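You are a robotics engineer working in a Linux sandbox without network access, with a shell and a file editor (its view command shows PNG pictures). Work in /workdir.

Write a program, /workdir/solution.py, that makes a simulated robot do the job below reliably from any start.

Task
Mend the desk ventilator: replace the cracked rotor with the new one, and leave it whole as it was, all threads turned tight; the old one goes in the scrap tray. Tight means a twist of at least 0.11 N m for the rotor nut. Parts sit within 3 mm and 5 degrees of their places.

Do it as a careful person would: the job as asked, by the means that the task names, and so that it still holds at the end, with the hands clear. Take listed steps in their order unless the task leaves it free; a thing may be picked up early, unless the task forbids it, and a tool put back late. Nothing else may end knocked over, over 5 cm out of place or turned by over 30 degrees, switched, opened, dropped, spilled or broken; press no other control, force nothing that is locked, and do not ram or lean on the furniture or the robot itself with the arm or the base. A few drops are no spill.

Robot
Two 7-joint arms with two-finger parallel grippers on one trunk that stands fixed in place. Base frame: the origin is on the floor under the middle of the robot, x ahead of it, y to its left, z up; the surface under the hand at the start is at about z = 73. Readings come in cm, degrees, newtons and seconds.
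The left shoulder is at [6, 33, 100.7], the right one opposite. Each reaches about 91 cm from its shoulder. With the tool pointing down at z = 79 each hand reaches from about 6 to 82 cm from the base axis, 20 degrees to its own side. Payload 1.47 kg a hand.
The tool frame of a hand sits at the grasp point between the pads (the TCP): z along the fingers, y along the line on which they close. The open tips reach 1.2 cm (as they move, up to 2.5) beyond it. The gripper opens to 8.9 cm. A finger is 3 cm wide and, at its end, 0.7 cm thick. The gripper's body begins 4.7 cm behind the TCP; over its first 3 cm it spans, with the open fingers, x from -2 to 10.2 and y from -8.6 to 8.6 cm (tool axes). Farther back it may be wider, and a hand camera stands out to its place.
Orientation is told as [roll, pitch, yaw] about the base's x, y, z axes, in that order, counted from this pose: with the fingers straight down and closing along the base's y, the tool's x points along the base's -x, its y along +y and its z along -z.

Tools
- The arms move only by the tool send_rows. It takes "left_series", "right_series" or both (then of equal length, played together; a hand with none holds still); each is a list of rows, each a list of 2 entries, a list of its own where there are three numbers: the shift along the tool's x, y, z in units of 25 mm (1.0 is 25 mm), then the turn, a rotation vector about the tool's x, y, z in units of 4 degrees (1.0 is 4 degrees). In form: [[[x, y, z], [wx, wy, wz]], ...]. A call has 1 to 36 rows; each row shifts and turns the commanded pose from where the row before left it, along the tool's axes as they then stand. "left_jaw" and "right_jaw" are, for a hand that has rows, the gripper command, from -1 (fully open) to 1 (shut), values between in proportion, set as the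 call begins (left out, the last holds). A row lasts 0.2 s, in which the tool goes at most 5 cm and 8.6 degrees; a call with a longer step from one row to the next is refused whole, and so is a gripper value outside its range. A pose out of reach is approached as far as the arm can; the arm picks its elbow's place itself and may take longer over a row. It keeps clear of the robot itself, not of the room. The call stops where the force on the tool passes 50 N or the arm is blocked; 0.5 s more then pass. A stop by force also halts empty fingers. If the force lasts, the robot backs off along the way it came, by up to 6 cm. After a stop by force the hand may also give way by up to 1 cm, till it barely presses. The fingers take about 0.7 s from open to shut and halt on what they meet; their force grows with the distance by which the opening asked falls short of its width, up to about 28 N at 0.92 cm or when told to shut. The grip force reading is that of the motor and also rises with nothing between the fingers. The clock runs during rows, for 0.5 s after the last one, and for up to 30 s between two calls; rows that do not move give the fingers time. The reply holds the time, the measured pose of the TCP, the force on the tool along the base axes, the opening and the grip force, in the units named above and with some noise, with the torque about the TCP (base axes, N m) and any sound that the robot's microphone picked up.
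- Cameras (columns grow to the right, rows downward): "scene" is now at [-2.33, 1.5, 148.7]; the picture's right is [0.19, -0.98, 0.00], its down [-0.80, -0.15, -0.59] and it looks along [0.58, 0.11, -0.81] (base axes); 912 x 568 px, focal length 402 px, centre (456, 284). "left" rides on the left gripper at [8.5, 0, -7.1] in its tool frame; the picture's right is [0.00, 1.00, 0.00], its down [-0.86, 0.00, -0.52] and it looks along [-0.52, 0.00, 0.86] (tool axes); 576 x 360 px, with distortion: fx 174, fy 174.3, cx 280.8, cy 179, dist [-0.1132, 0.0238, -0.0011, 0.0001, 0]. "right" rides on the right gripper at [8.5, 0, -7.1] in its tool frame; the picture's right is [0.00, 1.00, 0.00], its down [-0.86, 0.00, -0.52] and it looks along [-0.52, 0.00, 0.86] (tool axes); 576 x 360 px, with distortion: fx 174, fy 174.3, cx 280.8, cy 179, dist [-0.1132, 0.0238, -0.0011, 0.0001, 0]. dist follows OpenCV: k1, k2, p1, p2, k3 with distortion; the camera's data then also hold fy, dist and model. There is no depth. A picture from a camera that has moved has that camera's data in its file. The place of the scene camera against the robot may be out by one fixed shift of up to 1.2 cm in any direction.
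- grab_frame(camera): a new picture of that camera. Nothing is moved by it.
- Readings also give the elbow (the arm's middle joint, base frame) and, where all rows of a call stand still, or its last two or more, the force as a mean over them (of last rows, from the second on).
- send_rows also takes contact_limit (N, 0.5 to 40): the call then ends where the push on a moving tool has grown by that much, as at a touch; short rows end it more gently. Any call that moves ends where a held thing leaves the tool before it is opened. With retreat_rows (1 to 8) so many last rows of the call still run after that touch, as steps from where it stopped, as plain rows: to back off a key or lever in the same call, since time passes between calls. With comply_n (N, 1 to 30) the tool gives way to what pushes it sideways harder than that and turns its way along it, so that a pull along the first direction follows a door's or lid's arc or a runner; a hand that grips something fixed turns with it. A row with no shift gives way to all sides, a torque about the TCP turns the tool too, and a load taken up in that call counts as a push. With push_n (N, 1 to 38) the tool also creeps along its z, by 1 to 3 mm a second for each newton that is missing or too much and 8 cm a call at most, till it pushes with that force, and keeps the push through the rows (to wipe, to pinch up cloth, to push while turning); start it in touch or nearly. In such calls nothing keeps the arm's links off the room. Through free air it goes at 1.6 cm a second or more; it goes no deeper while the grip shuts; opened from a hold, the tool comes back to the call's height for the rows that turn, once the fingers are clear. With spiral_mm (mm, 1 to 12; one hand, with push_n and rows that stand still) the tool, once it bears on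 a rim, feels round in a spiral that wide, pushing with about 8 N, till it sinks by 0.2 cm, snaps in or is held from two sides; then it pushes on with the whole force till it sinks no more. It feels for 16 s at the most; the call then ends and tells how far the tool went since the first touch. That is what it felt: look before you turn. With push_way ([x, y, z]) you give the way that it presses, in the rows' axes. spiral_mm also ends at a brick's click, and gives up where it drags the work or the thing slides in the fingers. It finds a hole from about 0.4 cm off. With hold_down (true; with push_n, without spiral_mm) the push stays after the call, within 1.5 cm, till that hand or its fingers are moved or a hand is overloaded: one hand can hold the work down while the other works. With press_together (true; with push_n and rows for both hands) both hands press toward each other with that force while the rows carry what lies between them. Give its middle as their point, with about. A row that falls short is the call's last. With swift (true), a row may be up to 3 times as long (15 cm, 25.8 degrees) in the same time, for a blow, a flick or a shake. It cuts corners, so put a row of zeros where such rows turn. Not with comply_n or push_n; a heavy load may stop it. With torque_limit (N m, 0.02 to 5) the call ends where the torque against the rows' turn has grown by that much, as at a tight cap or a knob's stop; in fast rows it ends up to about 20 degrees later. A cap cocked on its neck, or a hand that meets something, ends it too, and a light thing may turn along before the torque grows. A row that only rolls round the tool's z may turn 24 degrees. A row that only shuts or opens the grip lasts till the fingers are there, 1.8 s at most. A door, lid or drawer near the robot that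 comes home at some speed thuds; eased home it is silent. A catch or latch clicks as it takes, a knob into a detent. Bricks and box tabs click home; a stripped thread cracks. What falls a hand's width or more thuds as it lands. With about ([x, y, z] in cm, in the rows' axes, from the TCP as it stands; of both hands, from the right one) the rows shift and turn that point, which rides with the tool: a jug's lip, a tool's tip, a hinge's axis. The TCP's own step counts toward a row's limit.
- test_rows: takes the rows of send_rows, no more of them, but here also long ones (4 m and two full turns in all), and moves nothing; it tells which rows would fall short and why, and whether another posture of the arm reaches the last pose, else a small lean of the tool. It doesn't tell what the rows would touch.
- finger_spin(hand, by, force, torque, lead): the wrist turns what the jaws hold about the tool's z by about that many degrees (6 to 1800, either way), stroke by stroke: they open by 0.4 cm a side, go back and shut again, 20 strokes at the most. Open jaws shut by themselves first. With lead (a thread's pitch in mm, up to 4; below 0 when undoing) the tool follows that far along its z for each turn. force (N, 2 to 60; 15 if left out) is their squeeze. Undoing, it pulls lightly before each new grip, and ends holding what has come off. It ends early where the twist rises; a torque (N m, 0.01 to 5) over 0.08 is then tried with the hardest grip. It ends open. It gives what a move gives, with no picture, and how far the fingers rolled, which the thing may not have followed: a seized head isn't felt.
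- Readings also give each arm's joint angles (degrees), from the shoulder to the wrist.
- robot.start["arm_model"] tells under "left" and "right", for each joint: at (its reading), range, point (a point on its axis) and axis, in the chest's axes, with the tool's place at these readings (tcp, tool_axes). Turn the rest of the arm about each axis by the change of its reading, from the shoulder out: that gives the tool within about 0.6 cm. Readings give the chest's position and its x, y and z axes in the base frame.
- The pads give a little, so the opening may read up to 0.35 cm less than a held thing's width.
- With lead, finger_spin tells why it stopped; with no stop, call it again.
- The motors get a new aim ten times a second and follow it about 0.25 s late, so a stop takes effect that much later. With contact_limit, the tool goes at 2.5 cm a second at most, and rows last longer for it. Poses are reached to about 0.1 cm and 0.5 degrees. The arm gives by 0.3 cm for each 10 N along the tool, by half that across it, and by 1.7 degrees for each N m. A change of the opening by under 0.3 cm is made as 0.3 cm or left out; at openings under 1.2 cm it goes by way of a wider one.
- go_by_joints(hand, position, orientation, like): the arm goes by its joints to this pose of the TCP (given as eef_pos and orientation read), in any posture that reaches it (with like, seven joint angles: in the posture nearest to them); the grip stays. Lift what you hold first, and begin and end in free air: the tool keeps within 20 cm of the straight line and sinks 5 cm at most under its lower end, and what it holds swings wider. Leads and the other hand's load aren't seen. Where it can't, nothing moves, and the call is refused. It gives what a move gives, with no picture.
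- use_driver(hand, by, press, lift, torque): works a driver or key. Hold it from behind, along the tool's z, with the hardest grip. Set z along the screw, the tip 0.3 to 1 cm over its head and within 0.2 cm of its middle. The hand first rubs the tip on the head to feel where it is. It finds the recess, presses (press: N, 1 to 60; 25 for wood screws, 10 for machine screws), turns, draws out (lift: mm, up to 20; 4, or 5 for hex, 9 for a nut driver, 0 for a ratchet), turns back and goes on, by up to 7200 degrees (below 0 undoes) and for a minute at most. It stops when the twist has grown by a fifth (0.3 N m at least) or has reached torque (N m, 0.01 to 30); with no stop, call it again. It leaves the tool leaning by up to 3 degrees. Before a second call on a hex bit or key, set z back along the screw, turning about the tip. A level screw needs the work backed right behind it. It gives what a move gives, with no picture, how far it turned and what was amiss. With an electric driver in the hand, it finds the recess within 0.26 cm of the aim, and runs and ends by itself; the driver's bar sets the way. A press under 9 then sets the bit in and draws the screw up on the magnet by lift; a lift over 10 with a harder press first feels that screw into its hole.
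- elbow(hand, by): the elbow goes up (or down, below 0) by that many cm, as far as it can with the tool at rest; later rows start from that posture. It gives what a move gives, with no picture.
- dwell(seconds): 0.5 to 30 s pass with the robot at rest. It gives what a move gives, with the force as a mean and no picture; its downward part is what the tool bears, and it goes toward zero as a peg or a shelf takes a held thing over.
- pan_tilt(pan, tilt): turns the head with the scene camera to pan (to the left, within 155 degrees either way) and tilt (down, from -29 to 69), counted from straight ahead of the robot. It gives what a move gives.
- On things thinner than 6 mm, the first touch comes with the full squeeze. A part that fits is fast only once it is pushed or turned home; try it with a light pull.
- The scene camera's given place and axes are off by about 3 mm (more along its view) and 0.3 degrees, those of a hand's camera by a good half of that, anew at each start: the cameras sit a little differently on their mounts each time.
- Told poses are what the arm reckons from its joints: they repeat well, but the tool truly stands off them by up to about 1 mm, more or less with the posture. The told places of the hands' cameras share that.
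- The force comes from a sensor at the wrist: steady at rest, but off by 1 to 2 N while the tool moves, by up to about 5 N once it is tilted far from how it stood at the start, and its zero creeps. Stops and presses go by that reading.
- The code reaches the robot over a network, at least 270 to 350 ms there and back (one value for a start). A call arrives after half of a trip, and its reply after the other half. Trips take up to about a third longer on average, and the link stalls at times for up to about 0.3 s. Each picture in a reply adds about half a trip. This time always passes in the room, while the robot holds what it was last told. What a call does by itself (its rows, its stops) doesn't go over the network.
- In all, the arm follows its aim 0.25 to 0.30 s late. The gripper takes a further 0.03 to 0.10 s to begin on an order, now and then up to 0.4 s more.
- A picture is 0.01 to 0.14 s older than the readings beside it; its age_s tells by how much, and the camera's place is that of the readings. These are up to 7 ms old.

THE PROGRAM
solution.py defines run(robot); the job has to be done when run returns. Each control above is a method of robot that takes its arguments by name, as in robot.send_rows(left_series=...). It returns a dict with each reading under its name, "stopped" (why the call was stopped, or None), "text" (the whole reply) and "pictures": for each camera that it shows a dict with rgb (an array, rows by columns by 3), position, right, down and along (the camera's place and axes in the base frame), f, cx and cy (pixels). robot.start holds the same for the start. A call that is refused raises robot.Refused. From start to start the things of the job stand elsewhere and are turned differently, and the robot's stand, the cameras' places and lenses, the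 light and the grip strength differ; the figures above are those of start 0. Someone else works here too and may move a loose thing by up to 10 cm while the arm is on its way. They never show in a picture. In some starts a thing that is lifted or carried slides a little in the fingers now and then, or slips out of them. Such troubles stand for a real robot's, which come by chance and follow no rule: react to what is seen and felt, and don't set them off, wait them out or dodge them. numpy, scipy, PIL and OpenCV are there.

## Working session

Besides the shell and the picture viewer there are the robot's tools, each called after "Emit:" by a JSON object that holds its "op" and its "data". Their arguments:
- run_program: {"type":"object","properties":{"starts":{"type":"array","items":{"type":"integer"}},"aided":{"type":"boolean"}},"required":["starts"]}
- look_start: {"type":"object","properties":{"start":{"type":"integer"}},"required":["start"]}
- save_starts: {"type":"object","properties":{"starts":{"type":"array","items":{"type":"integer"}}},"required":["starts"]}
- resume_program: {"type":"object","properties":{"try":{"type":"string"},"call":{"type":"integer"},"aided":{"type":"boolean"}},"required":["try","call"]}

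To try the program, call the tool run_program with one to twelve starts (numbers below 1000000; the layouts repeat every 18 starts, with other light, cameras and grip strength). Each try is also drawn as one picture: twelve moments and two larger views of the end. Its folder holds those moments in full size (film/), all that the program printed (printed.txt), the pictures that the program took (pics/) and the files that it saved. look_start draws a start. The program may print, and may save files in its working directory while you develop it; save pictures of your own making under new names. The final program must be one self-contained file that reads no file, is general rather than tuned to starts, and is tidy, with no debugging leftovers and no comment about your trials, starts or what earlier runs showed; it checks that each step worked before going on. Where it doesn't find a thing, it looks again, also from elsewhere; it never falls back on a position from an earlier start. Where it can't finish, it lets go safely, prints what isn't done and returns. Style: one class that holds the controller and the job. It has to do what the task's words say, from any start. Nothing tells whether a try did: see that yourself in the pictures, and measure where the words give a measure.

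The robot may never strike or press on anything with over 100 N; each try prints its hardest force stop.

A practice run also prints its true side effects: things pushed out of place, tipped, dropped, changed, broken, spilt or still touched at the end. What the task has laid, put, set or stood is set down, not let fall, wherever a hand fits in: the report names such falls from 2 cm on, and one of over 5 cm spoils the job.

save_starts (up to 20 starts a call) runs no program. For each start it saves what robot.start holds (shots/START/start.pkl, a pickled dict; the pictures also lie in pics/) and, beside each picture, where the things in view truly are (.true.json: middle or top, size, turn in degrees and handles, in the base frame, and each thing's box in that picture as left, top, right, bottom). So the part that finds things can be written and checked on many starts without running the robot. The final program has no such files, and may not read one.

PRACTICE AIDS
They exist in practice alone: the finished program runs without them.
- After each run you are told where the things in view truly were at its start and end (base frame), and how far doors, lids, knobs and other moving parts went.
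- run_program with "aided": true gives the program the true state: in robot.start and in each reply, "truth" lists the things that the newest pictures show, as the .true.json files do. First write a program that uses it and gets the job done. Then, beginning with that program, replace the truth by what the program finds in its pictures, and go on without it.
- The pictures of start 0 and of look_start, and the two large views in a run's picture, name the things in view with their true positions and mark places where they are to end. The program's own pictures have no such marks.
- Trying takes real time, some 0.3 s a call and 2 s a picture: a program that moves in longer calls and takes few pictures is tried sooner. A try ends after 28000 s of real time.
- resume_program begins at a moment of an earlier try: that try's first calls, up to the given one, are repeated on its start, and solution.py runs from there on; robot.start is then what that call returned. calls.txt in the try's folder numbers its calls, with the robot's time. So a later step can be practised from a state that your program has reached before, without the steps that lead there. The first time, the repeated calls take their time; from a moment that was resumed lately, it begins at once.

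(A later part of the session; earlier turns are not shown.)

View /tmp/m0.png

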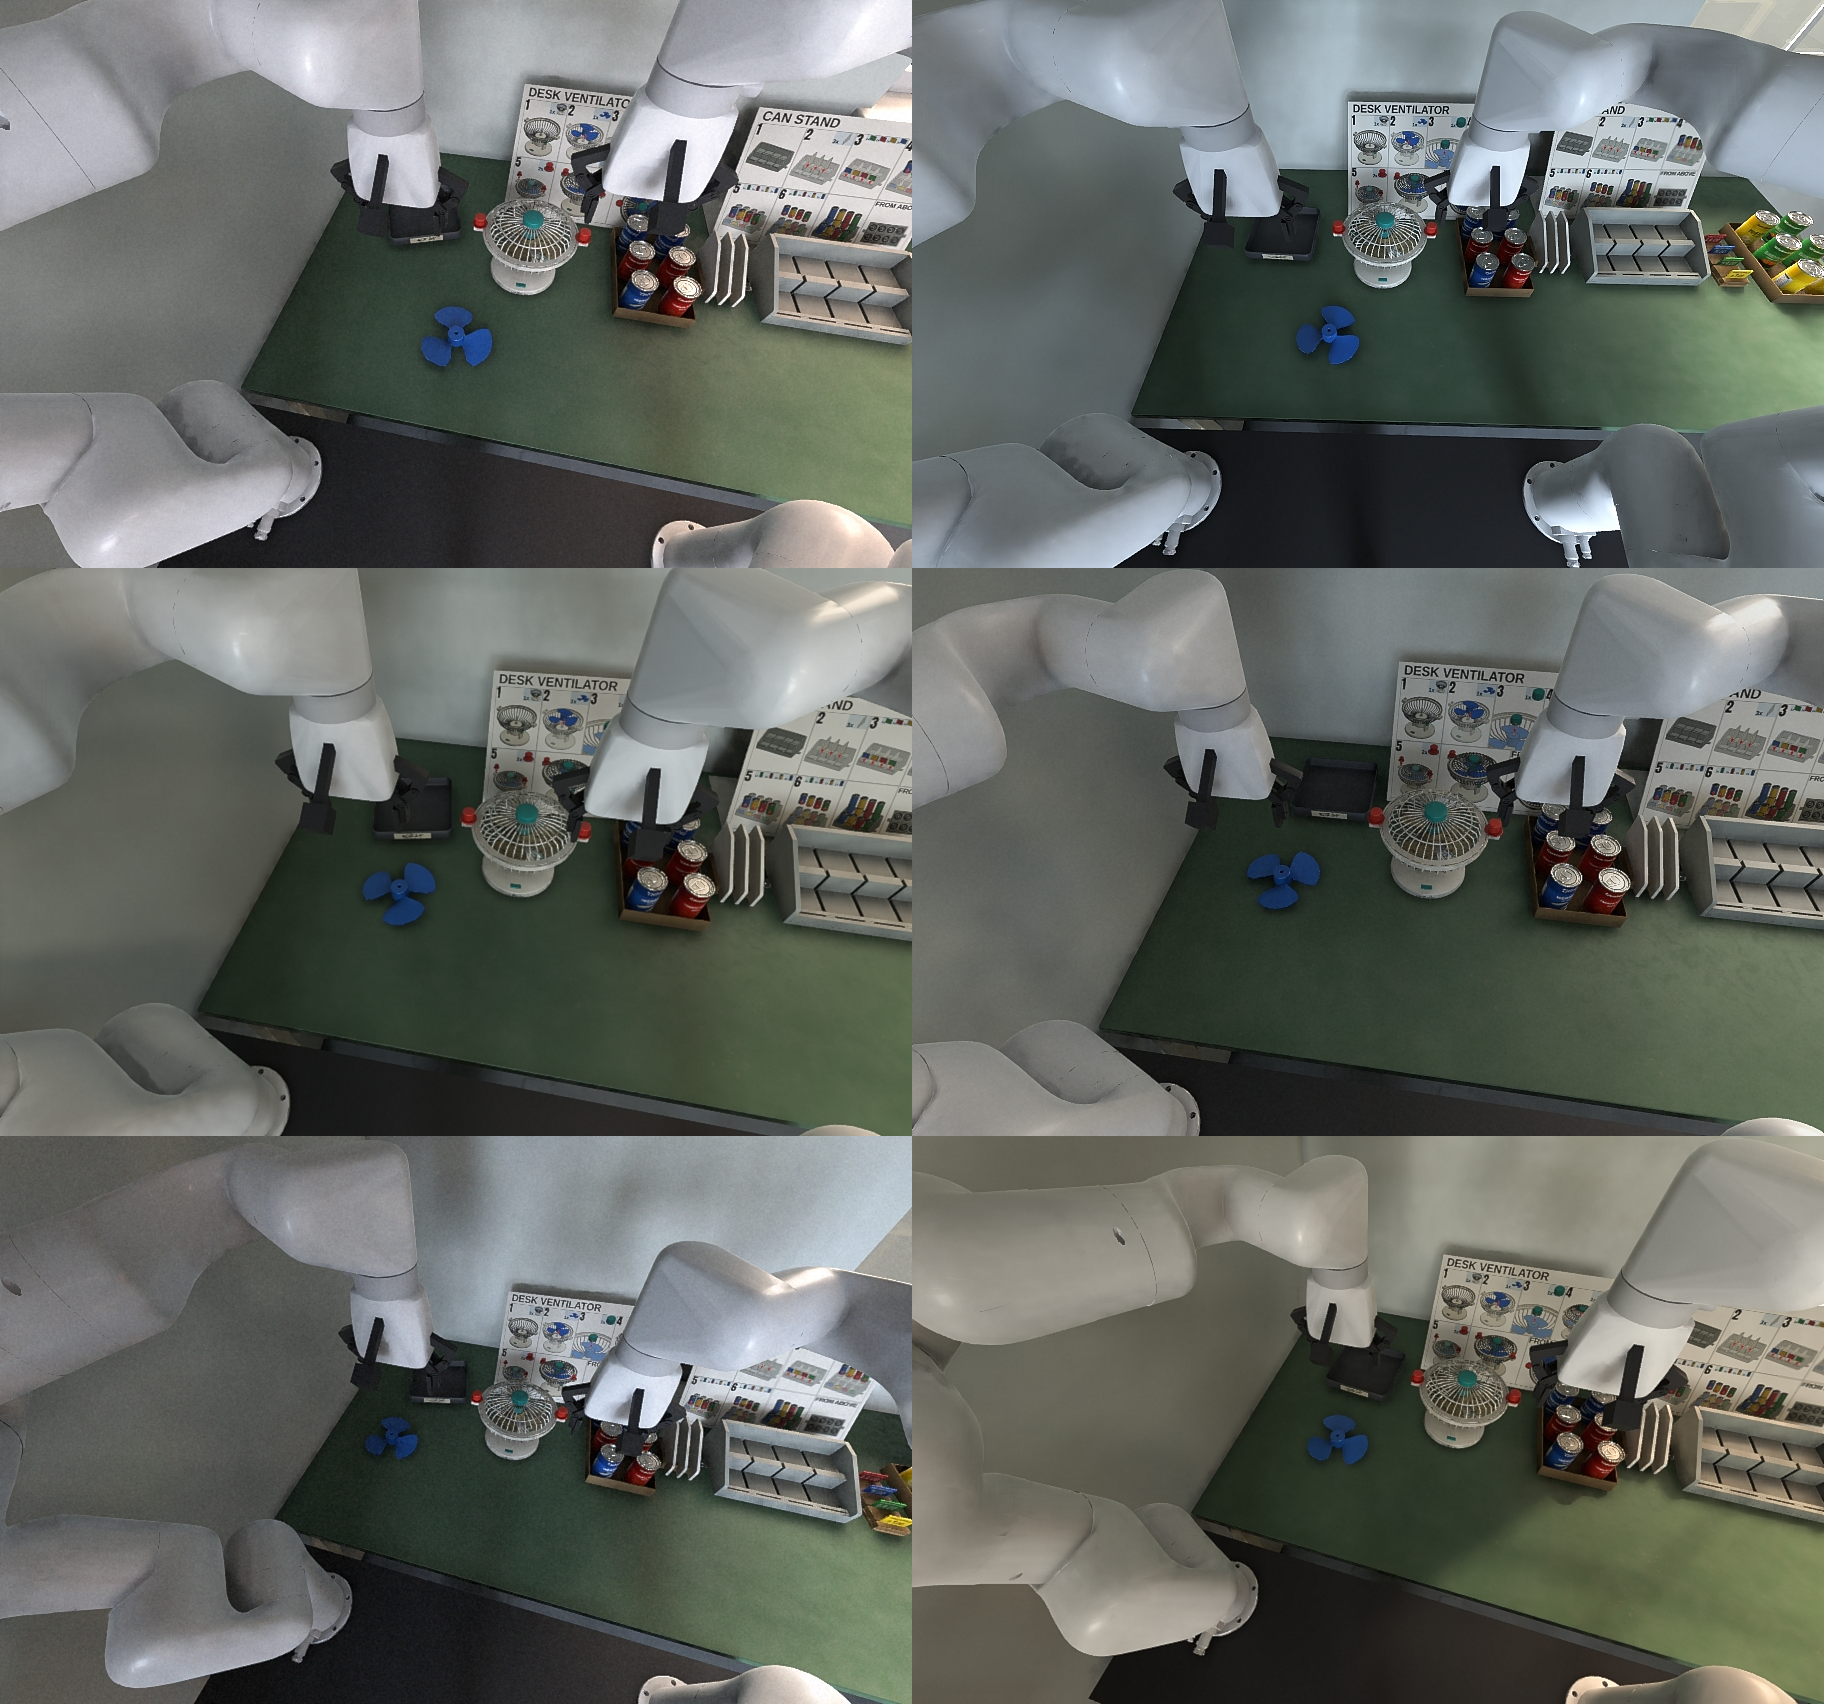

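```bash
mkdir -p /workdir/dev; cd /workdir; cat > dev/base.py <<'EOF'
import numpy as np, cv2, pickle, json
from scipy.spatial.transform import Rotation as Rot
DOWN = np.diag([-1.0, 1.0, -1.0])
def ori(yaw=0, pitch=0, roll=0):
    return Rot.from_euler('xyz', [roll, pitch, yaw], degrees=True).as_matrix() @ DOWN
class B:
    def __init__(s, robot):
        s.r = robot; s.last = robot.start; s.n = 0
    def pose(s, h):
        o = s.last[h+'_orientation']
        return np.array(s.last[h+'_eef_pos'], float), ori(o[2], o[1], o[0])
    def rows(s, h, p, R=None, step=3.0, turn=7.0):
        p0, R0 = s.pose(h)
        if R is None: R = R0
        rv = Rot.from_matrix(R0.T @ R).as_rotvec()
        d = np.array(p, float) - p0
        n = int(max(1, np.ceil(np.linalg.norm(d)/step), np.ceil(np.degrees(np.linalg.norm(rv))/turn)))
        out = []
        for i in range(n):
            Ri = R0 @ Rot.from_rotvec(rv*i/n).as_matrix()
            out.append([(Ri.T @ d / n / 2.5).tolist(), (np.degrees(rv)/n/4).tolist()])
        return out
    def send(s, h, rows, jaw=None, **kw):
        a = {h+'_series': rows}
        if jaw is not None: a[h+'_jaw'] = jaw
        s.last = s.r.send_rows(**a, **kw)
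        s.show(h)
        return s.last
    def show(s, h):
        L = s.last
        print(f"t={L['t']} {h} pos={L[h+'_eef_pos']} o={L[h+'_orientation']} F={L[h+'_force']} T={L[h+'_wrist_torque']} gap={L[h+'_finger_gap']} gf={L[h+'_grip_force']} J={L[h+'_joint angles']} stop={L['stopped']} pics={list(L.get('pictures',{}))}")
        extra=[l for l in L['text'].split('\n') if not l.startswith(('t:','left_','right_','chest','head'))]
        if extra: print('   ', extra)
    def go(s, h, p, R=None, jaw=None, step=3.0, **kw):
        rows = s.rows(h, p, R, step)
        while rows:
            s.send(h, rows[:36], jaw, **kw); rows = rows[36:]
            if s.last['stopped']: break
        return s.last
    def jaw(s, h, j, n=4):
        return s.send(h, [[[0,0,0],[0,0,0]]]*n, j)
    def snap(s, cam, name=None):
        r = s.r.grab_frame(camera=cam)
        pic = r['pictures'][cam]
        s.n += 1
        name = name or f'{s.n:02d}'
        cv2.imwrite(f'v_{name}.png', pic['rgb'][..., ::-1])
        pickle.dump((pic, {k:v for k,v in s.last.items() if k!='pictures'}, r.get('truth')), open(f'v_{name}.pkl', 'wb'))
        return pic
    def truth(s, src=None):
        return (src or s.last).get('truth')
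EOF
cat > dev/e1.py <<'EOF'
def run(robot):
    b = B(robot)
    print(robot.start.get('truth'))
    b.go('right', [30,-35,110], ori(0))
    print(b.last['text']); print(b.last.keys())
    b.snap('scene','scene')
    b.go('left', [59,-2,104], ori(0)); b.snap('left','top')
    b.go('left', [70,0,100], ori(0,-40)); b.snap('left','sheet1')
    b.go('left', [76,0,98], ori(0,-45)); b.snap('left','sheet2')
    b.go('left', [59,-2,104], ori(0))
    b.go('left', [59,-2,94], ori(0)); b.snap('left','top2')
    b.go('left', [59,8.8,94], ori(0)); 
    b.go('left', [59,8.8,90.5], ori(0)); b.snap('left','clip1')
    b.go('left', [59,8.8,96], ori(0))
    b.go('left', [59,13,94], ori(-90)); b.snap('left','clip2')
    b.go('left', [59,16,94], ori(-90,0,0))
    b.go('left', [59,16,87], ori(-90,0,0)); b.snap('left','clip3')
    b.go('left', [59,16,100], ori(-90,0,0))
    b.go('left', [38.5,10,100], ori(0))
    b.go('left', [42,10,82], ori(0)); b.snap('left','rotor1')
    b.go('left', [38.2,10,78], ori(0)); b.snap('left','rotor2')
    b.go('left', [42,10,100], ori(0))
    b.go('left', [71,25,90], ori(0)); b.snap('left','tray')
EOF
cat dev/base.py dev/e1.py > solution.py
```

```text
(no output)
```

Emit:
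{"op": "run_program", "data": {"starts": [0], "aided": true}}

```text
start 0: the program ran to its end; ended at 44 s after 29 calls; force stops 0; side effects: none; picture: runs/003_start0/film.png
truly, at the start (base frame, cm): new rotor middle [38.2, 9.9, 74.4], turned 17.0 degrees; front guard middle [59.0, -2.0, 87.9], turned -90.0 degrees; rotor nut middle [59.0, -2.0, 86.0], turned -90.0 degrees; guard clip middle [59.0, 8.8, 87.2], turned -90.0 degrees; guard clip middle [59.0, -12.8, 87.2], turned -90.0 degrees; cracked rotor middle [59.0, -2.6, 83.6], turned -90.0 degrees; scrap top [71.0, 25.2, 73.4], turned -70.0 degrees; herring can middle [53.7, -26.3, 77.8], turned -56.0 degrees; desk ventilator middle [59.0, -2.0, 80.1], turned -90.0 degrees
truly, at the end (base frame, cm): new rotor middle [38.2, 9.9, 74.4], turned 17.0 degrees; front guard middle [59.0, -2.0, 87.9], turned -90.0 degrees; rotor nut middle [59.0, -2.0, 86.0], turned -90.0 degrees; guard clip middle [59.0, 8.8, 87.2], turned -90.0 degrees; guard clip middle [59.0, -12.8, 87.2], turned -90.0 degrees; cracked rotor middle [59.0, -2.6, 83.6], turned -90.0 degrees; scrap top [71.0, 25.2, 73.4], turned -70.0 degrees; desk ventilator middle [59.0, -2.0, 80.1], turned -90.0 degrees; scrap tray middle [71.0, 25.2, 74.4], turned -70.0 degrees; tomato paste can middle [53.7, -34.6, 77.8], turned -73.0 degrees; herring can middle [53.7, -26.3, 77.8], turned -56.0 degrees; tomato paste can middle [62.0, -26.3, 77.8], turned -100.0 degrees
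78, 9.26, 93.99] o=[0.5, 0.1, -48.7] F=[-0.1, -0.2, 0.3] T=[0.03, -0.02, 0.0] gap=8.88 gf=0.1 J=[-25.2, 93.4, 119.9, 96.1, -90.9, 120.4, -159.0] stop=stopped in row 3 (left hand): the arm was blocked (upper arm on something outside); the commanded pose is now the measured one pics=[]
    ["left joints allow a turn about the tool's z of: [10.0, -330.0]", 'the left upper arm leant on something, up to 16 N', 'hardest press of base, trunk or arm so far: 53 N', 'stops so far: 3', 'stopped in row 3 (left hand): the arm was blocked (upper arm on something outside); the commanded pose is now the measured one']
t=37.9 left pos=[53.9, 8.78, 93.38] o=[0.5, 0.2, -47.3] F=[-0.2, -0.1, 0.4] T=[0.01, -0.03, 0.01] gap=8.88 gf=0.1 J=[-23.3, 97.6, 122.9, 98.0, -94.3, 123.9, -156.2] stop=stopped in row 2 (left hand): the arm was blocked (upper arm on something outside); the commanded pose is now the measured one pics=[]
    ["left joints allow a turn about the tool's z of: [10.0, -340.0]", 'the left upper arm leant on something, up to 49 N', 'hardest press of base, trunk or arm so far: 53 N', 'stops so far: 4', 'stopped in row 2 (left hand): the arm was blocked (upper arm on something outside); the commanded pose is now the measured one']
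t=41.0 left pos=[47.78, 8.62, 96.4] o=[0.3, 0.2, -25.2] F=[0.1, 0.0, -0.2] T=[0.0, 0.02, 0.01] gap=8.88 gf=0.0 J=[-22.1, 100.3, 129.6, 106.5, -89.6, 131.1, -124.4] stop=stopped in row 5 (left hand): the arm was blocked (upper arm on something outside); the commanded pose is now the measured one pics=[]
    ["left joints allow a turn about the tool's z of: [50.0, -300.0]", 'the left upper arm leant on something, up to 57 N', 'hardest press of base, trunk or arm so far: 56 N', 'stops so far: 5', 'stopped in row 5 (left hand): the arm was blocked (upper arm on something outside); the commanded pose is now the measured one']
t=43.4 left pos=[51.83, 10.93, 95.01] o=[0.4, 0.8, -21.3] F=[0.0, -0.2, 0.1] T=[0.03, 0.0, 0.01] gap=8.88 gf=0.1 J=[-22.1, 103.0, 131.0, 102.1, -96.3, 133.0, -128.5] stop=stopped in row 4 (left hand): the arm was blocked (upper arm on something outside); the commanded pose is now the measured one pics=[]
    ["left joints allow a turn about the tool's z of: [40.0, -310.0]", 'the left upper arm leant on something, up to 54 N', 'hardest press of base, trunk or arm so far: 56 N', 'stops so far: 6', 'stopped in row 4 (left hand): the arm was blocked (upper arm on something outside); the commanded pose is now the measured one']
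```

```bash
cd /workdir/runs/003_start0; ls . pics; cat calls.txt | cut -c1-200 | head -40; cut -c1-420 printed.txt | sed -n 2,90p
```

```text
.:
calls.txt
film
film.png
pics
printed.txt
solution.py
v_clip1.pkl
v_clip1.png
v_clip2.pkl
v_clip2.png
v_clip3.pkl
v_clip3.png
v_rotor1.pkl
v_rotor1.png
v_rotor2.pkl
v_rotor2.png
v_scene.pkl
v_scene.png
v_sheet1.pkl
v_sheet1.png
v_sheet2.pkl
v_sheet2.png
v_top.pkl
v_top.png
v_top2.pkl
v_top2.png
v_tray.pkl
v_tray.png

pics:
000_left.json
000_left.png
000_right.json
000_right.png
000_scene.json
000_scene.png
002_scene.json
002_scene.png
004_left.json
004_left.png
007_left.json
007_left.png
009_left.json
009_left.png
013_left.json
013_left.png
017_left.json
017_left.png
021_left.json
021_left.png
024_left.json
024_left.png
029_left.json
029_left.png
031_left.json
031_left.png
035_left.json
035_left.png
1 2.8 s send_rows
2 3.1 s grab_frame
3 7.2 s send_rows
4 7.6 s grab_frame
5 10.1 s send_rows
6 10.4 s grab_frame
7 12.9 s send_rows
8 13.4 s grab_frame
9 15.8 s send_rows
10 17.7 s send_rows
11 18.1 s grab_frame
12 20.1 s send_rows
13 21.4 s send_rows
14 21.8 s grab_frame
15 23.6 s send_rows
16 27.2 s send_rows
17 27.5 s grab_frame
18 28.9 s send_rows
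19 30.1 s send_rows
20 30.5 s grab_frame
21 31.8 s send_rows
22 34.0 s send_rows
23 35.4 s send_rows
24 35.7 s grab_frame
25 37.9 s send_rows
26 38.2 s grab_frame
27 41.0 s send_rows
28 43.4 s send_rows
29 43.7 s grab_frame
t=2.8 right pos=[29.95, -35.04, 109.99] o=[0.0, 0.0, 0.1] F=[0.2, -0.6, -0.1] T=[0.08, 0.05, 0.0] gap=8.88 gf=0.0 J=[42.9, -54.1, -25.1, 131.0, -20.4, 99.7, -156.1] stop=None pics=[]
    ["right joints allow a turn about the tool's z of: [360.0, -90.0]"]
t: 2.8
left_eef_pos: [35.58, 16.46, 109.32]
left_orientation: [0.0, 0.0, 0.1]
left_force: [0.0, -0.1, -0.2]
left_wrist_torque: [0.02, 0.0, 0.0]
left_finger_gap: 8.88
left_grip_force: 0.2
left_joint angles: [29.5, -26.8, -0.2, 121.7, -0.1, 85.0, -150.6]
left_elbow: [-1.42, 37.2, 129.21]
right_eef_pos: [29.95, -35.04, 109.99]
right_orientation: [0.0, 0.0, 0.1]
right_force: [0.2, -0.6, -0.1]
right_wrist_torque: [0.08, 0.05, 0.0]
right_finger_gap: 8.88
right_grip_force: 0.0
right_joint angles: [42.9, -54.1, -25.1, 131.0, -20.4, 99.7, -156.1]
right_elbow: [-7.79, -48.89, 121.69]
right joints allow a turn about the tool's z of: [360.0, -90.0]
chest position: [-0.0, 0.01, 100.7]
chest axes: [[1.0, -0.0001, 0.0], [0.0001, 1.0, 0.0], [0.0, 0.0, 1.0]]
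head pan, tilt: [10.8, 54.1]
dict_keys(['stopped', 'text', 't', 'left_eef_pos', 'left_orientation', 'left_force', 'left_wrist_torque', 'left_finger_gap', 'left_grip_force', 'left_joint angles', 'left_elbow', 'right_eef_pos', 'right_orientation', 'right_force', 'right_wrist_torque', 'right_finger_gap', 'right_grip_force', 'right_joint angles', 'right_elbow', "right joints allow a turn about the tool's z of", 'chest position', 'chest axes', 'head 
t=7.2 left pos=[58.98, -1.92, 104.22] o=[0.0, -0.1, 0.1] F=[-0.1, 0.2, -0.1] T=[-0.02, -0.01, 0.0] gap=8.88 gf=0.1 J=[31.8, 36.3, 2.9, 53.8, -1.7, 89.8, -145.7] stop=None pics=[]
    ["left joints allow a turn about the tool's z of: [30.0, -340.0]"]
t=10.1 left pos=[69.97, -0.08, 99.95] o=[-0.3, -39.8, 0.2] F=[-0.5, -0.2, -0.1] T=[0.05, -0.06, 0.03] gap=8.88 gf=0.0 J=[37.8, 27.4, -8.8, 89.5, -30.0, 31.8, -127.3] stop=None pics=[]
    ["left joints allow a turn about the tool's z of: [50.0, -350.0]"]
t=12.9 left pos=[76.04, -0.08, 98.02] o=[0.3, -45.1, -0.4] F=[-0.3, 0.0, -0.1] T=[0.02, -0.03, 0.02] gap=8.88 gf=0.2 J=[37.0, 38.5, -12.5, 78.7, -30.3, 26.4, -127.4] stop=None pics=[]
    ["left joints allow a turn about the tool's z of: [60.0, -350.0]"]
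t=15.8 left pos=[58.96, -1.95, 103.85] o=[0.1, -0.1, -0.1] F=[-0.2, 0.1, -0.5] T=[-0.01, -0.02, 0.0] gap=8.88 gf=0.0 J=[30.2, 36.1, 6.0, 54.9, -3.7, 89.1, -145.1] stop=None pics=[]
    ["left joints allow a turn about the tool's z of: [30.0, -340.0]"]
t=17.7 left pos=[59.06, -2.09, 94.05] o=[0.1, -0.1, -0.1] F=[-0.1, 0.0, 0.1] T=[0.0, -0.02, 0.0] gap=8.88 gf=0.0 J=[30.7, 34.8, 4.1, 73.0, -2.5, 72.3, -145.3] stop=None pics=[]
    ["left joints allow a turn about the tool's z of: [30.0, -340.0]"]
t=20.1 left pos=[58.91, 8.76, 94.02] o=[0.0, 0.2, 0.0] F=[-0.2, -0.1, 0.1] T=[0.01, -0.03, 0.01] gap=8.88 gf=0.0 J=[21.9, 22.9, 3.3, 91.2, -1.3, 66.1, -154.6] stop=None pics=[]
    ["left joints allow a turn about the tool's z of: [20.0, -360.0]"]
t=21.4 left pos=[59.04, 8.77, 90.5] o=[-0.3, -0.2, 0.0] F=[0.1, -0.3, 0.2] T=[0.05, 0.01, 0.01] gap=8.88 gf=0.0 J=[21.5, 24.5, 3.6, 94.9, -1.5, 60.3, -154.5] stop=None pics=[]
    ["left joints allow a turn about the tool's z of: [20.0, -360.0]"]
t=23.6 left pos=[59.0, 8.83, 96.0] o=[0.0, 0.2, 0.0] F=[-0.1, 0.2, 0.1] T=[-0.02, -0.01, 0.0] gap=8.88 gf=0.1 J=[21.2, 22.4, 4.1, 88.8, -1.6, 69.0, -154.4] stop=None pics=[]
    ["left joints allow a turn about the tool's z of: [20.0, -360.0]"]
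t=27.2 left pos=[58.92, 10.05, 94.94] o=[0.6, -0.3, -55.8] F=[-0.1, -0.1, 0.1] T=[0.03, 0.0, 0.01] gap=8.88 gf=0.1 J=[-29.7, 71.5, 100.4, 87.4, -72.3, 100.4, -174.8] stop=stopped in row 10 (left hand): the arm was blocked; the commanded pose is now the measured one pics=[]
    ['left hand out of reach, approached as far as the arm can: row 9 (row 9: joint 7 at its end (1 is at the shoulder); short by 0.2 cm and 5.0 degrees)', "left joints allow a turn about the tool's z of: [0.0, -360.0]", 'the left upper arm leant on something, up to 63 N', 'stops so far: 1', 'stopped in row 10 (left hand): the arm was blocked; the commanded pose is now the measured one']
t=28.9 left pos=[58.94, 10.42, 94.9] o=[0.6, -0.4, -57.9] F=[0.3, 0.2, -0.1] T=[-0.03, 0.04, 0.01] gap=8.88 gf=0.0 J=[-27.4, 82.0, 110.3, 87.4, -83.0, 110.1, -175.3] stop=None pics=[]
    ['left hand out of reach, approached as far as the arm can: row 1 (row 1: joint 7 at its end (1 is at the shoulder); short by 0.8 cm and 5.0 degrees)', "left joints allow a turn about the tool's z of: [0.0, -360.0]", 'stops so far: 1']
t=30.1 left pos=[58.92, 10.52, 94.79] o=[0.6, -0.3, -58.3] F=[-0.1, 0.1, 0.2] T=[-0.03, -0.01, 0.0] gap=8.88 gf=0.0 J=[-25.1, 87.8, 116.2, 87.5, -89.5, 116.0, -175.4] stop=None pics=[]
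    ['left hand out of reach, approached as far as the arm can: row 1 (row 1: joint 7 at its end (1 is at the shoulder); short by 1.8 cm and 6.0 degrees)', "left joints allow a turn about the tool's z of: [0.0, -350.0]", 'stops so far: 1']
t=31.8 left pos=[58.93, 10.53, 94.8] o=[0.6, -0.3, -58.3] F=[0.0, 0.2, 0.2] T=[-0.03, -0.01, 0.0] gap=8.88 gf=0.0 J=[-25.1, 87.8, 116.2, 87.5, -89.5, 116.0, -175.5] stop=None pics=[]
    ['left hand out of reach, approached as far as the arm can: row 1 (row 1: joint 7 at its end (1 is at the shoulder); short by 1.5 cm and 6.0 degrees)', "left joints allow a turn about the tool's z of: [0.0, -350.0]", 'stops so far: 1']
t=34.0 left pos=[55.91, 9.32, 95.1] o=[0.4, -0.1, -52.4] F=[-0.1, 0.0, 0.0] T=[-0.01, 0.0, 0.0] gap=8.88 gf=0.1 J=[-23.8, 92.1, 120.8, 92.7, -91.3, 120.8, -164.6] stop=stopped in row 3 (left hand): the arm was blocked (upper arm on something outside); the commanded pose is now the measured one pics=[]
    ["left joints allow a turn about the tool's z of: [10.0, -340.0]", 'the left upper arm leant on something, up to 54 N', 'hardest press of base, trunk or arm so far: 53 N', 'stops so far: 2', 'stopped in row 3 (left hand): the arm was blocked (upper arm on something outside); the commanded pose is now the measured one']
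t=35.4 left pos=[54.78, 9.26, 93.99] o=[0.5, 0.1, -48.7] F=[-0.1, -0.2, 0.3] T=[0.03, -0.02, 0.0] gap=8.88 gf=0.1 J=[-25.2, 93.4, 119.9, 96.1, -90.9, 120.4, -159.0] stop=stopped in row 3 (left hand): the arm was blocked (upper arm on something outside); the commanded pose is now the measured one pics=[]
    ["left joints allow a turn about the tool's z of: [10.0, -330.0]", 'the left upper arm leant on something, up to 16 N', 'hardest press of base, trunk or arm so far: 53 N', 'stops so far: 3', 'stopped in row 3 (left hand): the arm was blocked (upper arm on something outside); the commanded pose is now the measured one']
t=37.9 left pos=[53.9, 8.78, 93.38] o=[0.5, 0.2, -47.3] F=[-0.2, -0.1, 0.4] T=[0.01, -0.03, 0.01] gap=8.88 gf=0.1 J=[-23.3, 97.6, 122.9, 98.0, -94.3, 123.9, -156.2] stop=stopped in row 2 (left hand): the arm was blocked (upper arm on something outside); the commanded pose is now the measured one pics=[]
    ["left joints allow a turn about the tool's z of: [10.0, -340.0]", 'the left upper arm leant on something, up to 49 N', 'hardest press of base, trunk or arm so far: 53 N', 'stops so far: 4', 'stopped in row 2 (left hand): the arm was blocked (upper arm on something outside); the commanded pose is now the measured one']
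t=41.0 left pos=[47.78, 8.62, 96.4] o=[0.3, 0.2, -25.2] F=[0.1, 0.0, -0.2] T=[0.0, 0.02, 0.01] gap=8.88 gf=0.0 J=[-22.1, 100.3, 129.6, 106.5, -89.6, 131.1, -124.4] stop=stopped in row 5 (left hand): the arm was blocked (upper arm on something outside); the commanded pose is now the measured one pics=[]
    ["left joints allow a turn about the tool's z of: [50.0, -300.0]", 'the left upper arm leant on something, up to 57 N', 'hardest press of base, trunk or arm so far: 56 N', 'stops so far: 5', 'stopped in row 5 (left hand): the arm was blocked (upper arm on something outside); the commanded pose is now the measured one']
t=43.4 left pos=[51.83, 10.93, 95.01] o=[0.4, 0.8, -21.3] F=[0.0, -0.2, 0.1] T=[0.03, 0.0, 0.01] gap=8.88 gf=0.1 J=[-22.1, 103.0, 131.0, 102.1, -96.3, 133.0, -128.5] stop=stopped in row 4 (left hand): the arm was blocked (upper arm on something outside); the commanded pose is now the measured one pics=[]
    ["left joints allow a turn about the tool's z of: [40.0, -310.0]", 'the left upper arm leant on something, up to 54 N', 'hardest press of base, trunk or arm so far: 56 N', 'stops so far: 6', 'stopped in row 4 (left hand): the arm was blocked (upper arm on something outside); the commanded pose is now the measured one']
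```

View /workdir/runs/003_start0/film.png

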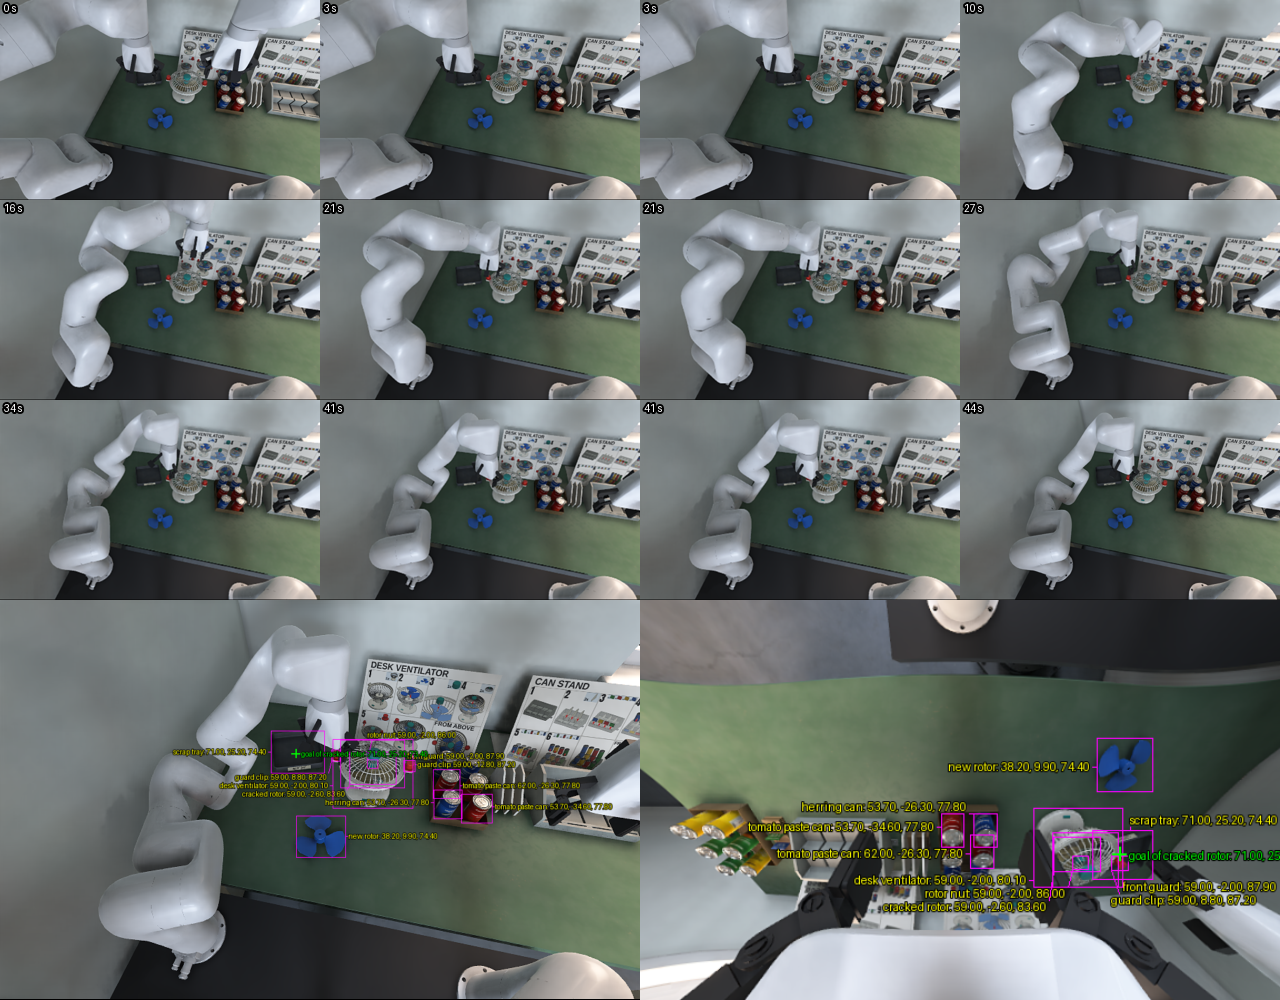

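```bash
cd /workdir; cat > dev/mont.py <<'EOF'
import sys, cv2, numpy as np
# mont.py out cols scale file[:x0,y0,x1,y1[:rot]] ...
out, cols, sc = sys.argv[1], int(sys.argv[2]), float(sys.argv[3])
ims=[]
for a in sys.argv[4:]:
    p=a.split(':'); im=cv2.imread(p[0])
    if im is None: print('missing',p[0]); continue
    if len(p)>1 and p[1]:
        x0,y0,x1,y1=map(int,p[1].split(',')); im=im[y0:y1,x0:x1]
    if len(p)>2: im=im[::-1,::-1]
    im=cv2.resize(im,None,fx=sc,fy=sc,interpolation=cv2.INTER_CUBIC if sc>=1 else cv2.INTER_AREA)
    cv2.putText(im,'/'.join(p[0].split('/')[-2:])[-34:],(2,12),0,0.4,(0,255,255),1)
    ims.append(im)
H=max(i.shape[0] for i in ims); W=max(i.shape[1] for i in ims)
M=np.zeros((H*((len(ims)+cols-1)//cols),W*cols,3),np.uint8)
for k,i in enumerate(ims): M[(k//cols)*H:(k//cols)*H+i.shape[0],(k%cols)*W:(k%cols)*W+i.shape[1]]=i
cv2.imwrite(out,M)
EOF
R=runs/003_start0; python3 dev/mont.py /tmp/a.png 1 3 $R/v_sheet2.png:60,0,520,360:r;  python3 dev/mont.py /tmp/b.png 2 1.4 $R/v_top.png $R/v_top2.png $R/v_clip1.png $R/v_sheet1.png
```

```text
(no output)
```

View /tmp/a.png

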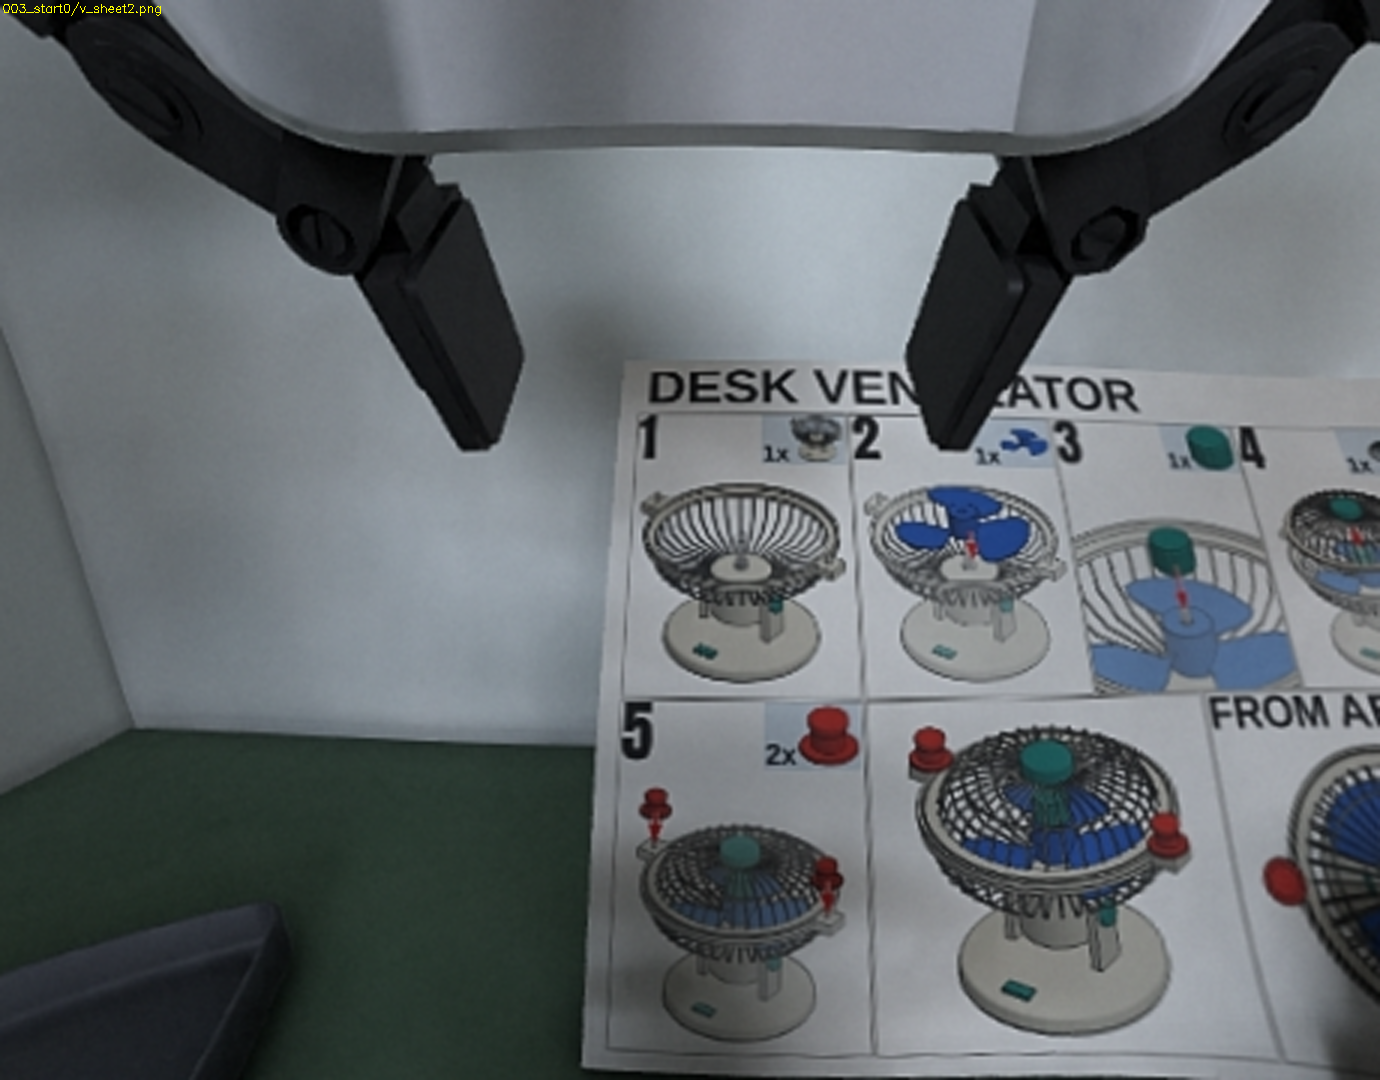

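View /tmp/b.png

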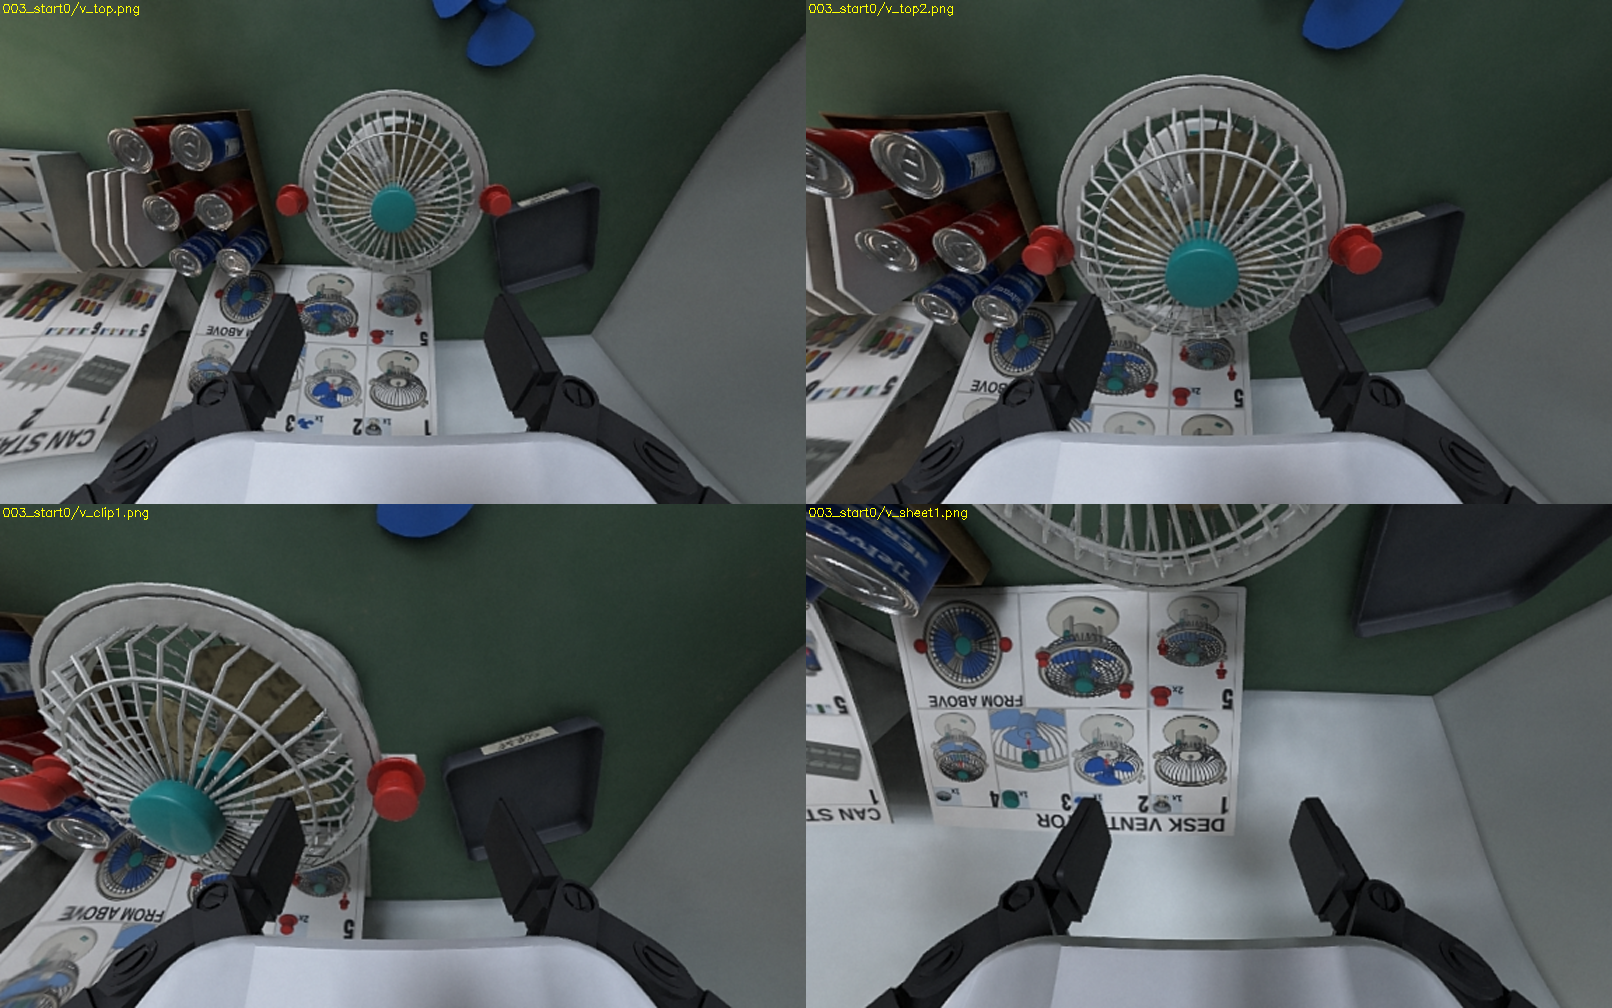

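```bash
cd /workdir; python3 - <<'EOF'
import re
s=open('dev/base.py').read()
s=s.replace("""        print(f"t={L['t']} {h} pos={L[h+'_eef_pos']} o={L[h+'_orientation']} F={L[h+'_force']} T={L[h+'_wrist_torque']} gap={L[h+'_finger_gap']} gf={L[h+'_grip_force']} J={L[h+'_joint angles']} stop={L['stopped']} pics={list(L.get('pictures',{}))}")
        extra=[l for l in L['text'].split('\\n') if not l.startswith(('t:','left_','right_','chest','head'))]""","""        print(f"t={L['t']} {h[0]} p={L[h+'_eef_pos']} o={L[h+'_orientation']} F={L[h+'_force']} T={L[h+'_wrist_torque']} gap={L[h+'_finger_gap']} gf={L[h+'_grip_force']} J={[round(j) for j in L[h+'_joint angles']]}".replace(', ',','))
        extra=[l for l in L['text'].split('\\n') if not l.startswith(('t:','left_','right_','chest','head','left joints','right joints','stops so'))]""")
open('dev/base.py','w').write(s)
EOF
cat > dev/e2.py <<'EOF'
Z=[[0,0,0],[0,0,0]]
def run(robot):
    b = B(robot)
    b.go('right', [30,-35,110], ori(0))
    b.go('left', [35,-5,100], ori(45))
    b.send('left',[Z]); b.send('left',[Z])
    for j in (-1,-0.5,0,0.3,0.5,0.75,1):
        b.go('left', [35,-5,76.5], ori(45), jaw=j)
        b.jaw('left', j, 3)
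        b.send('left', [[[0,0,0.04],[0,0,0]]]*30, contact_limit=4)
        b.send('left',[Z]*3)
        if j==0.5: b.snap('left','fing')
    b.go('left', [35,-5,90], ori(45), jaw=-1)
    b.go('left', [40,10,85], ori(0)); b.snap('left','rotor1')
    b.go('left', [38.2,10,78.5], ori(0)); b.snap('left','rotor2')
    b.go('left', [46,10,79], ori(0,25)); b.snap('left','rotor3')
    b.go('left', [46,10,100], ori(0,0))
    b.go('left', [59,8.8,100], ori(90))
    b.go('left', [59,8.8,91], ori(90)); b.snap('left','clip1')
    b.go('left', [59,8.8,100], ori(90))
    b.go('left', [59,14,100], ori(180))
    b.go('left', [45,10,100], ori(0))
    b.go('left', [45,10,88], ori(0,-30))
    b.go('left', [53,14,86], ori(0,-35)); b.snap('left','clip2')
    b.go('left', [45,10,88], ori(0,-30))
    b.go('left', [45,10,100], ori(0))
    b.go('left', [71,25,90], ori(0)); b.snap('left','tray')
    print(b.last.get('truth'))
EOF
cat dev/base.py dev/e2.py > solution.py
```

```text
(no output)
```

Emit:
{"op": "run_program", "data": {"starts": [0], "aided": true}}

```text
start 0: the program ran to its end; ended at 110 s after 54 calls; force stops 0; side effects: none; picture: runs/004_start0/film.png
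truly, at the start (base frame, cm): new rotor middle [38.2, 9.9, 74.4], turned 17.0 degrees; front guard middle [59.0, -2.0, 87.9], turned -90.0 degrees; rotor nut middle [59.0, -2.0, 86.0], turned -90.0 degrees; guard clip middle [59.0, 8.8, 87.2], turned -90.0 degrees; guard clip middle [59.0, -12.8, 87.2], turned -90.0 degrees; cracked rotor middle [59.0, -2.6, 83.6], turned -90.0 degrees; scrap top [71.0, 25.2, 73.4], turned -70.0 degrees; herring can middle [53.7, -26.3, 77.8], turned -56.0 degrees; desk ventilator middle [59.0, -2.0, 80.1], turned -90.0 degrees
truly, at the end (base frame, cm): new rotor middle [38.2, 9.9, 74.4], turned 17.0 degrees; front guard middle [59.0, -2.0, 87.9], turned -90.0 degrees; rotor nut middle [59.0, -2.0, 86.0], turned -90.0 degrees; guard clip middle [59.0, 8.8, 87.2], turned -90.0 degrees; guard clip middle [59.0, -12.8, 87.2], turned -90.0 degrees; cracked rotor middle [59.0, -2.6, 83.6], turned -90.0 degrees; scrap top [71.0, 25.2, 73.4], turned -70.0 degrees; scrap tray middle [71.0, 25.2, 74.4], turned -70.0 degrees; desk ventilator middle [59.0, -2.0, 80.1], turned -90.0 degrees; tomato paste can middle [53.7, -34.6, 77.8], turned -73.0 degrees; herring can middle [53.7, -26.3, 77.8], turned -56.0 degrees; leaflet middle [86.3, -16.3, 86.3], turned -92.0 degrees
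=8.88 gf=0.2 J=[16,21,10,84,-4,75,-63]
t=92.1 l p=[59.08,13.97,99.92] o=[0.1,-0.1,179.8] F=[-0.1,0.0,0.2] T=[0.01,0.0,0.01] gap=8.88 gf=0.1 J=[21,18,-1,89,0,73,19]
t=98.2 l p=[44.95,10.03,99.99] o=[0.1,-0.2,-0.1] F=[0.1,-0.1,-0.2] T=[0.01,0.01,0.01] gap=8.88 gf=0.0 J=[19,-5,12,117,1,68,-150]
t=100.2 l p=[45.05,9.92,88.04] o=[0.3,-29.8,0.1] F=[-0.3,-0.3,-0.5] T=[0.05,-0.05,0.03] gap=8.88 gf=0.1 J=[10,-6,22,147,-46,19,-106]
t=101.9 l p=[53.02,14.0,85.94] o=[0.0,-35.1,0.0] F=[-0.3,-0.2,0.0] T=[0.03,-0.02,0.02] gap=8.88 gf=0.0 J=[3,7,17,137,-78,13,-87]
t=104.4 l p=[44.95,9.99,88.02] o=[-0.4,-29.8,0.0] F=[-0.3,-0.1,-0.5] T=[0.03,-0.05,0.01] gap=8.88 gf=0.0 J=[9,-7,22,148,-46,17,-107]
t=106.4 l p=[45.0,10.03,100.09] o=[-0.1,-0.2,0.1] F=[0.1,-0.2,0.0] T=[0.02,0.0,0.01] gap=8.88 gf=0.1 J=[19,-5,11,116,1,68,-150]
t=109.5 l p=[70.96,25.04,89.98] o=[0.1,0.0,0.1] F=[0.1,-0.2,0.1] T=[0.02,0.01,0.0] gap=8.88 gf=0.0 J=[7,41,1,70,0,69,-173]
[{'name': 'new rotor', 'centre': [38.2, 9.9, 74.4], 'size': [13.9, 14.5, 2.8], 'yaw': 17.0, 'tilt': 0, 'foot_top_z': [73.0, 75.8]}, {'name': 'front guard', 'centre': [59.0, -2.0, 87.9], 'size': [19.2, 19.2, 4.9], 'yaw': -90.0, 'tilt': 0, 'foot_top_z': [85.5, 90.4]}, {'name': 'rotor nut', 'centre': [59.0, -2.0, 86.0], 'size': [3.0, 3.0, 2.0], 'yaw': -90.0, 'tilt': 0, 'foot_top_z': [85.0, 87.0]}, {'name': 'guard clip', 'centre': [59.0, 8.8, 87.2], 'size': [3.3, 3.3, 2.1], 'yaw': -90.0, 'tilt': 0, 'foot_top_z': [86.1, 88.2]}, {'name': 'guard clip', 'centre': [59.0, -12.8, 87.2], 'size': [3.3, 3.3, 2.1], 'yaw': -90.0, 'tilt': 0, 'foot_top_z': [86.1, 88.2]}, {'name': 'cracked rotor', 'centre': [59.0, -2.6, 83.6], 'size': [13.9, 14.5, 2.8], 'yaw': -90.0, 'tilt': 0, 'foot_top_z': [82.2, 85.0]}, {'name': 'scrap', 'top': [71.0, 25.2, 73.4], 'size': [17.4, 17.4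], 'yaw': -70.0}, {'name': 'scrap tray', 'centre': [71.0, 25.2, 74.4], 'size': [18.0, 18.0, 2.8], 'yaw': -70.0, 'tilt': 0, 'foot_top_z': [73.0, 75.8]}, {'name': 'desk ventilator', 'centre': [59.0, -2.0, 80.1], 'size': [24.0, 20.2, 14.3], 'yaw': -90.0, 'tilt': 0, 'foot_top_z': [73.0, 87.3]}, {'name': 'tomato paste can', 'centre': [53.7, -34.6, 77.8], 'size': [5.3, 5.3, 8.8], 'yaw': -73.0, 'tilt': 0, 'foot_top_z': [73.4, 82.2]}, {'name': 'herring can', 'centre': [53.7, -26.3, 77.8], 'size': [5.3, 5.3, 8.8], 'yaw': -56.0, 'tilt': 0, 'foot_top_z': [73.4, 82.2]}, {'name': 'leaflet', 'centre': [86.3, -16.3, 86.3], 'size': [42.0, 19.3, 26.5], 'yaw': -92.0, 'tilt': 0, 'foot_top_z': [73.0, 99.5]}]
```

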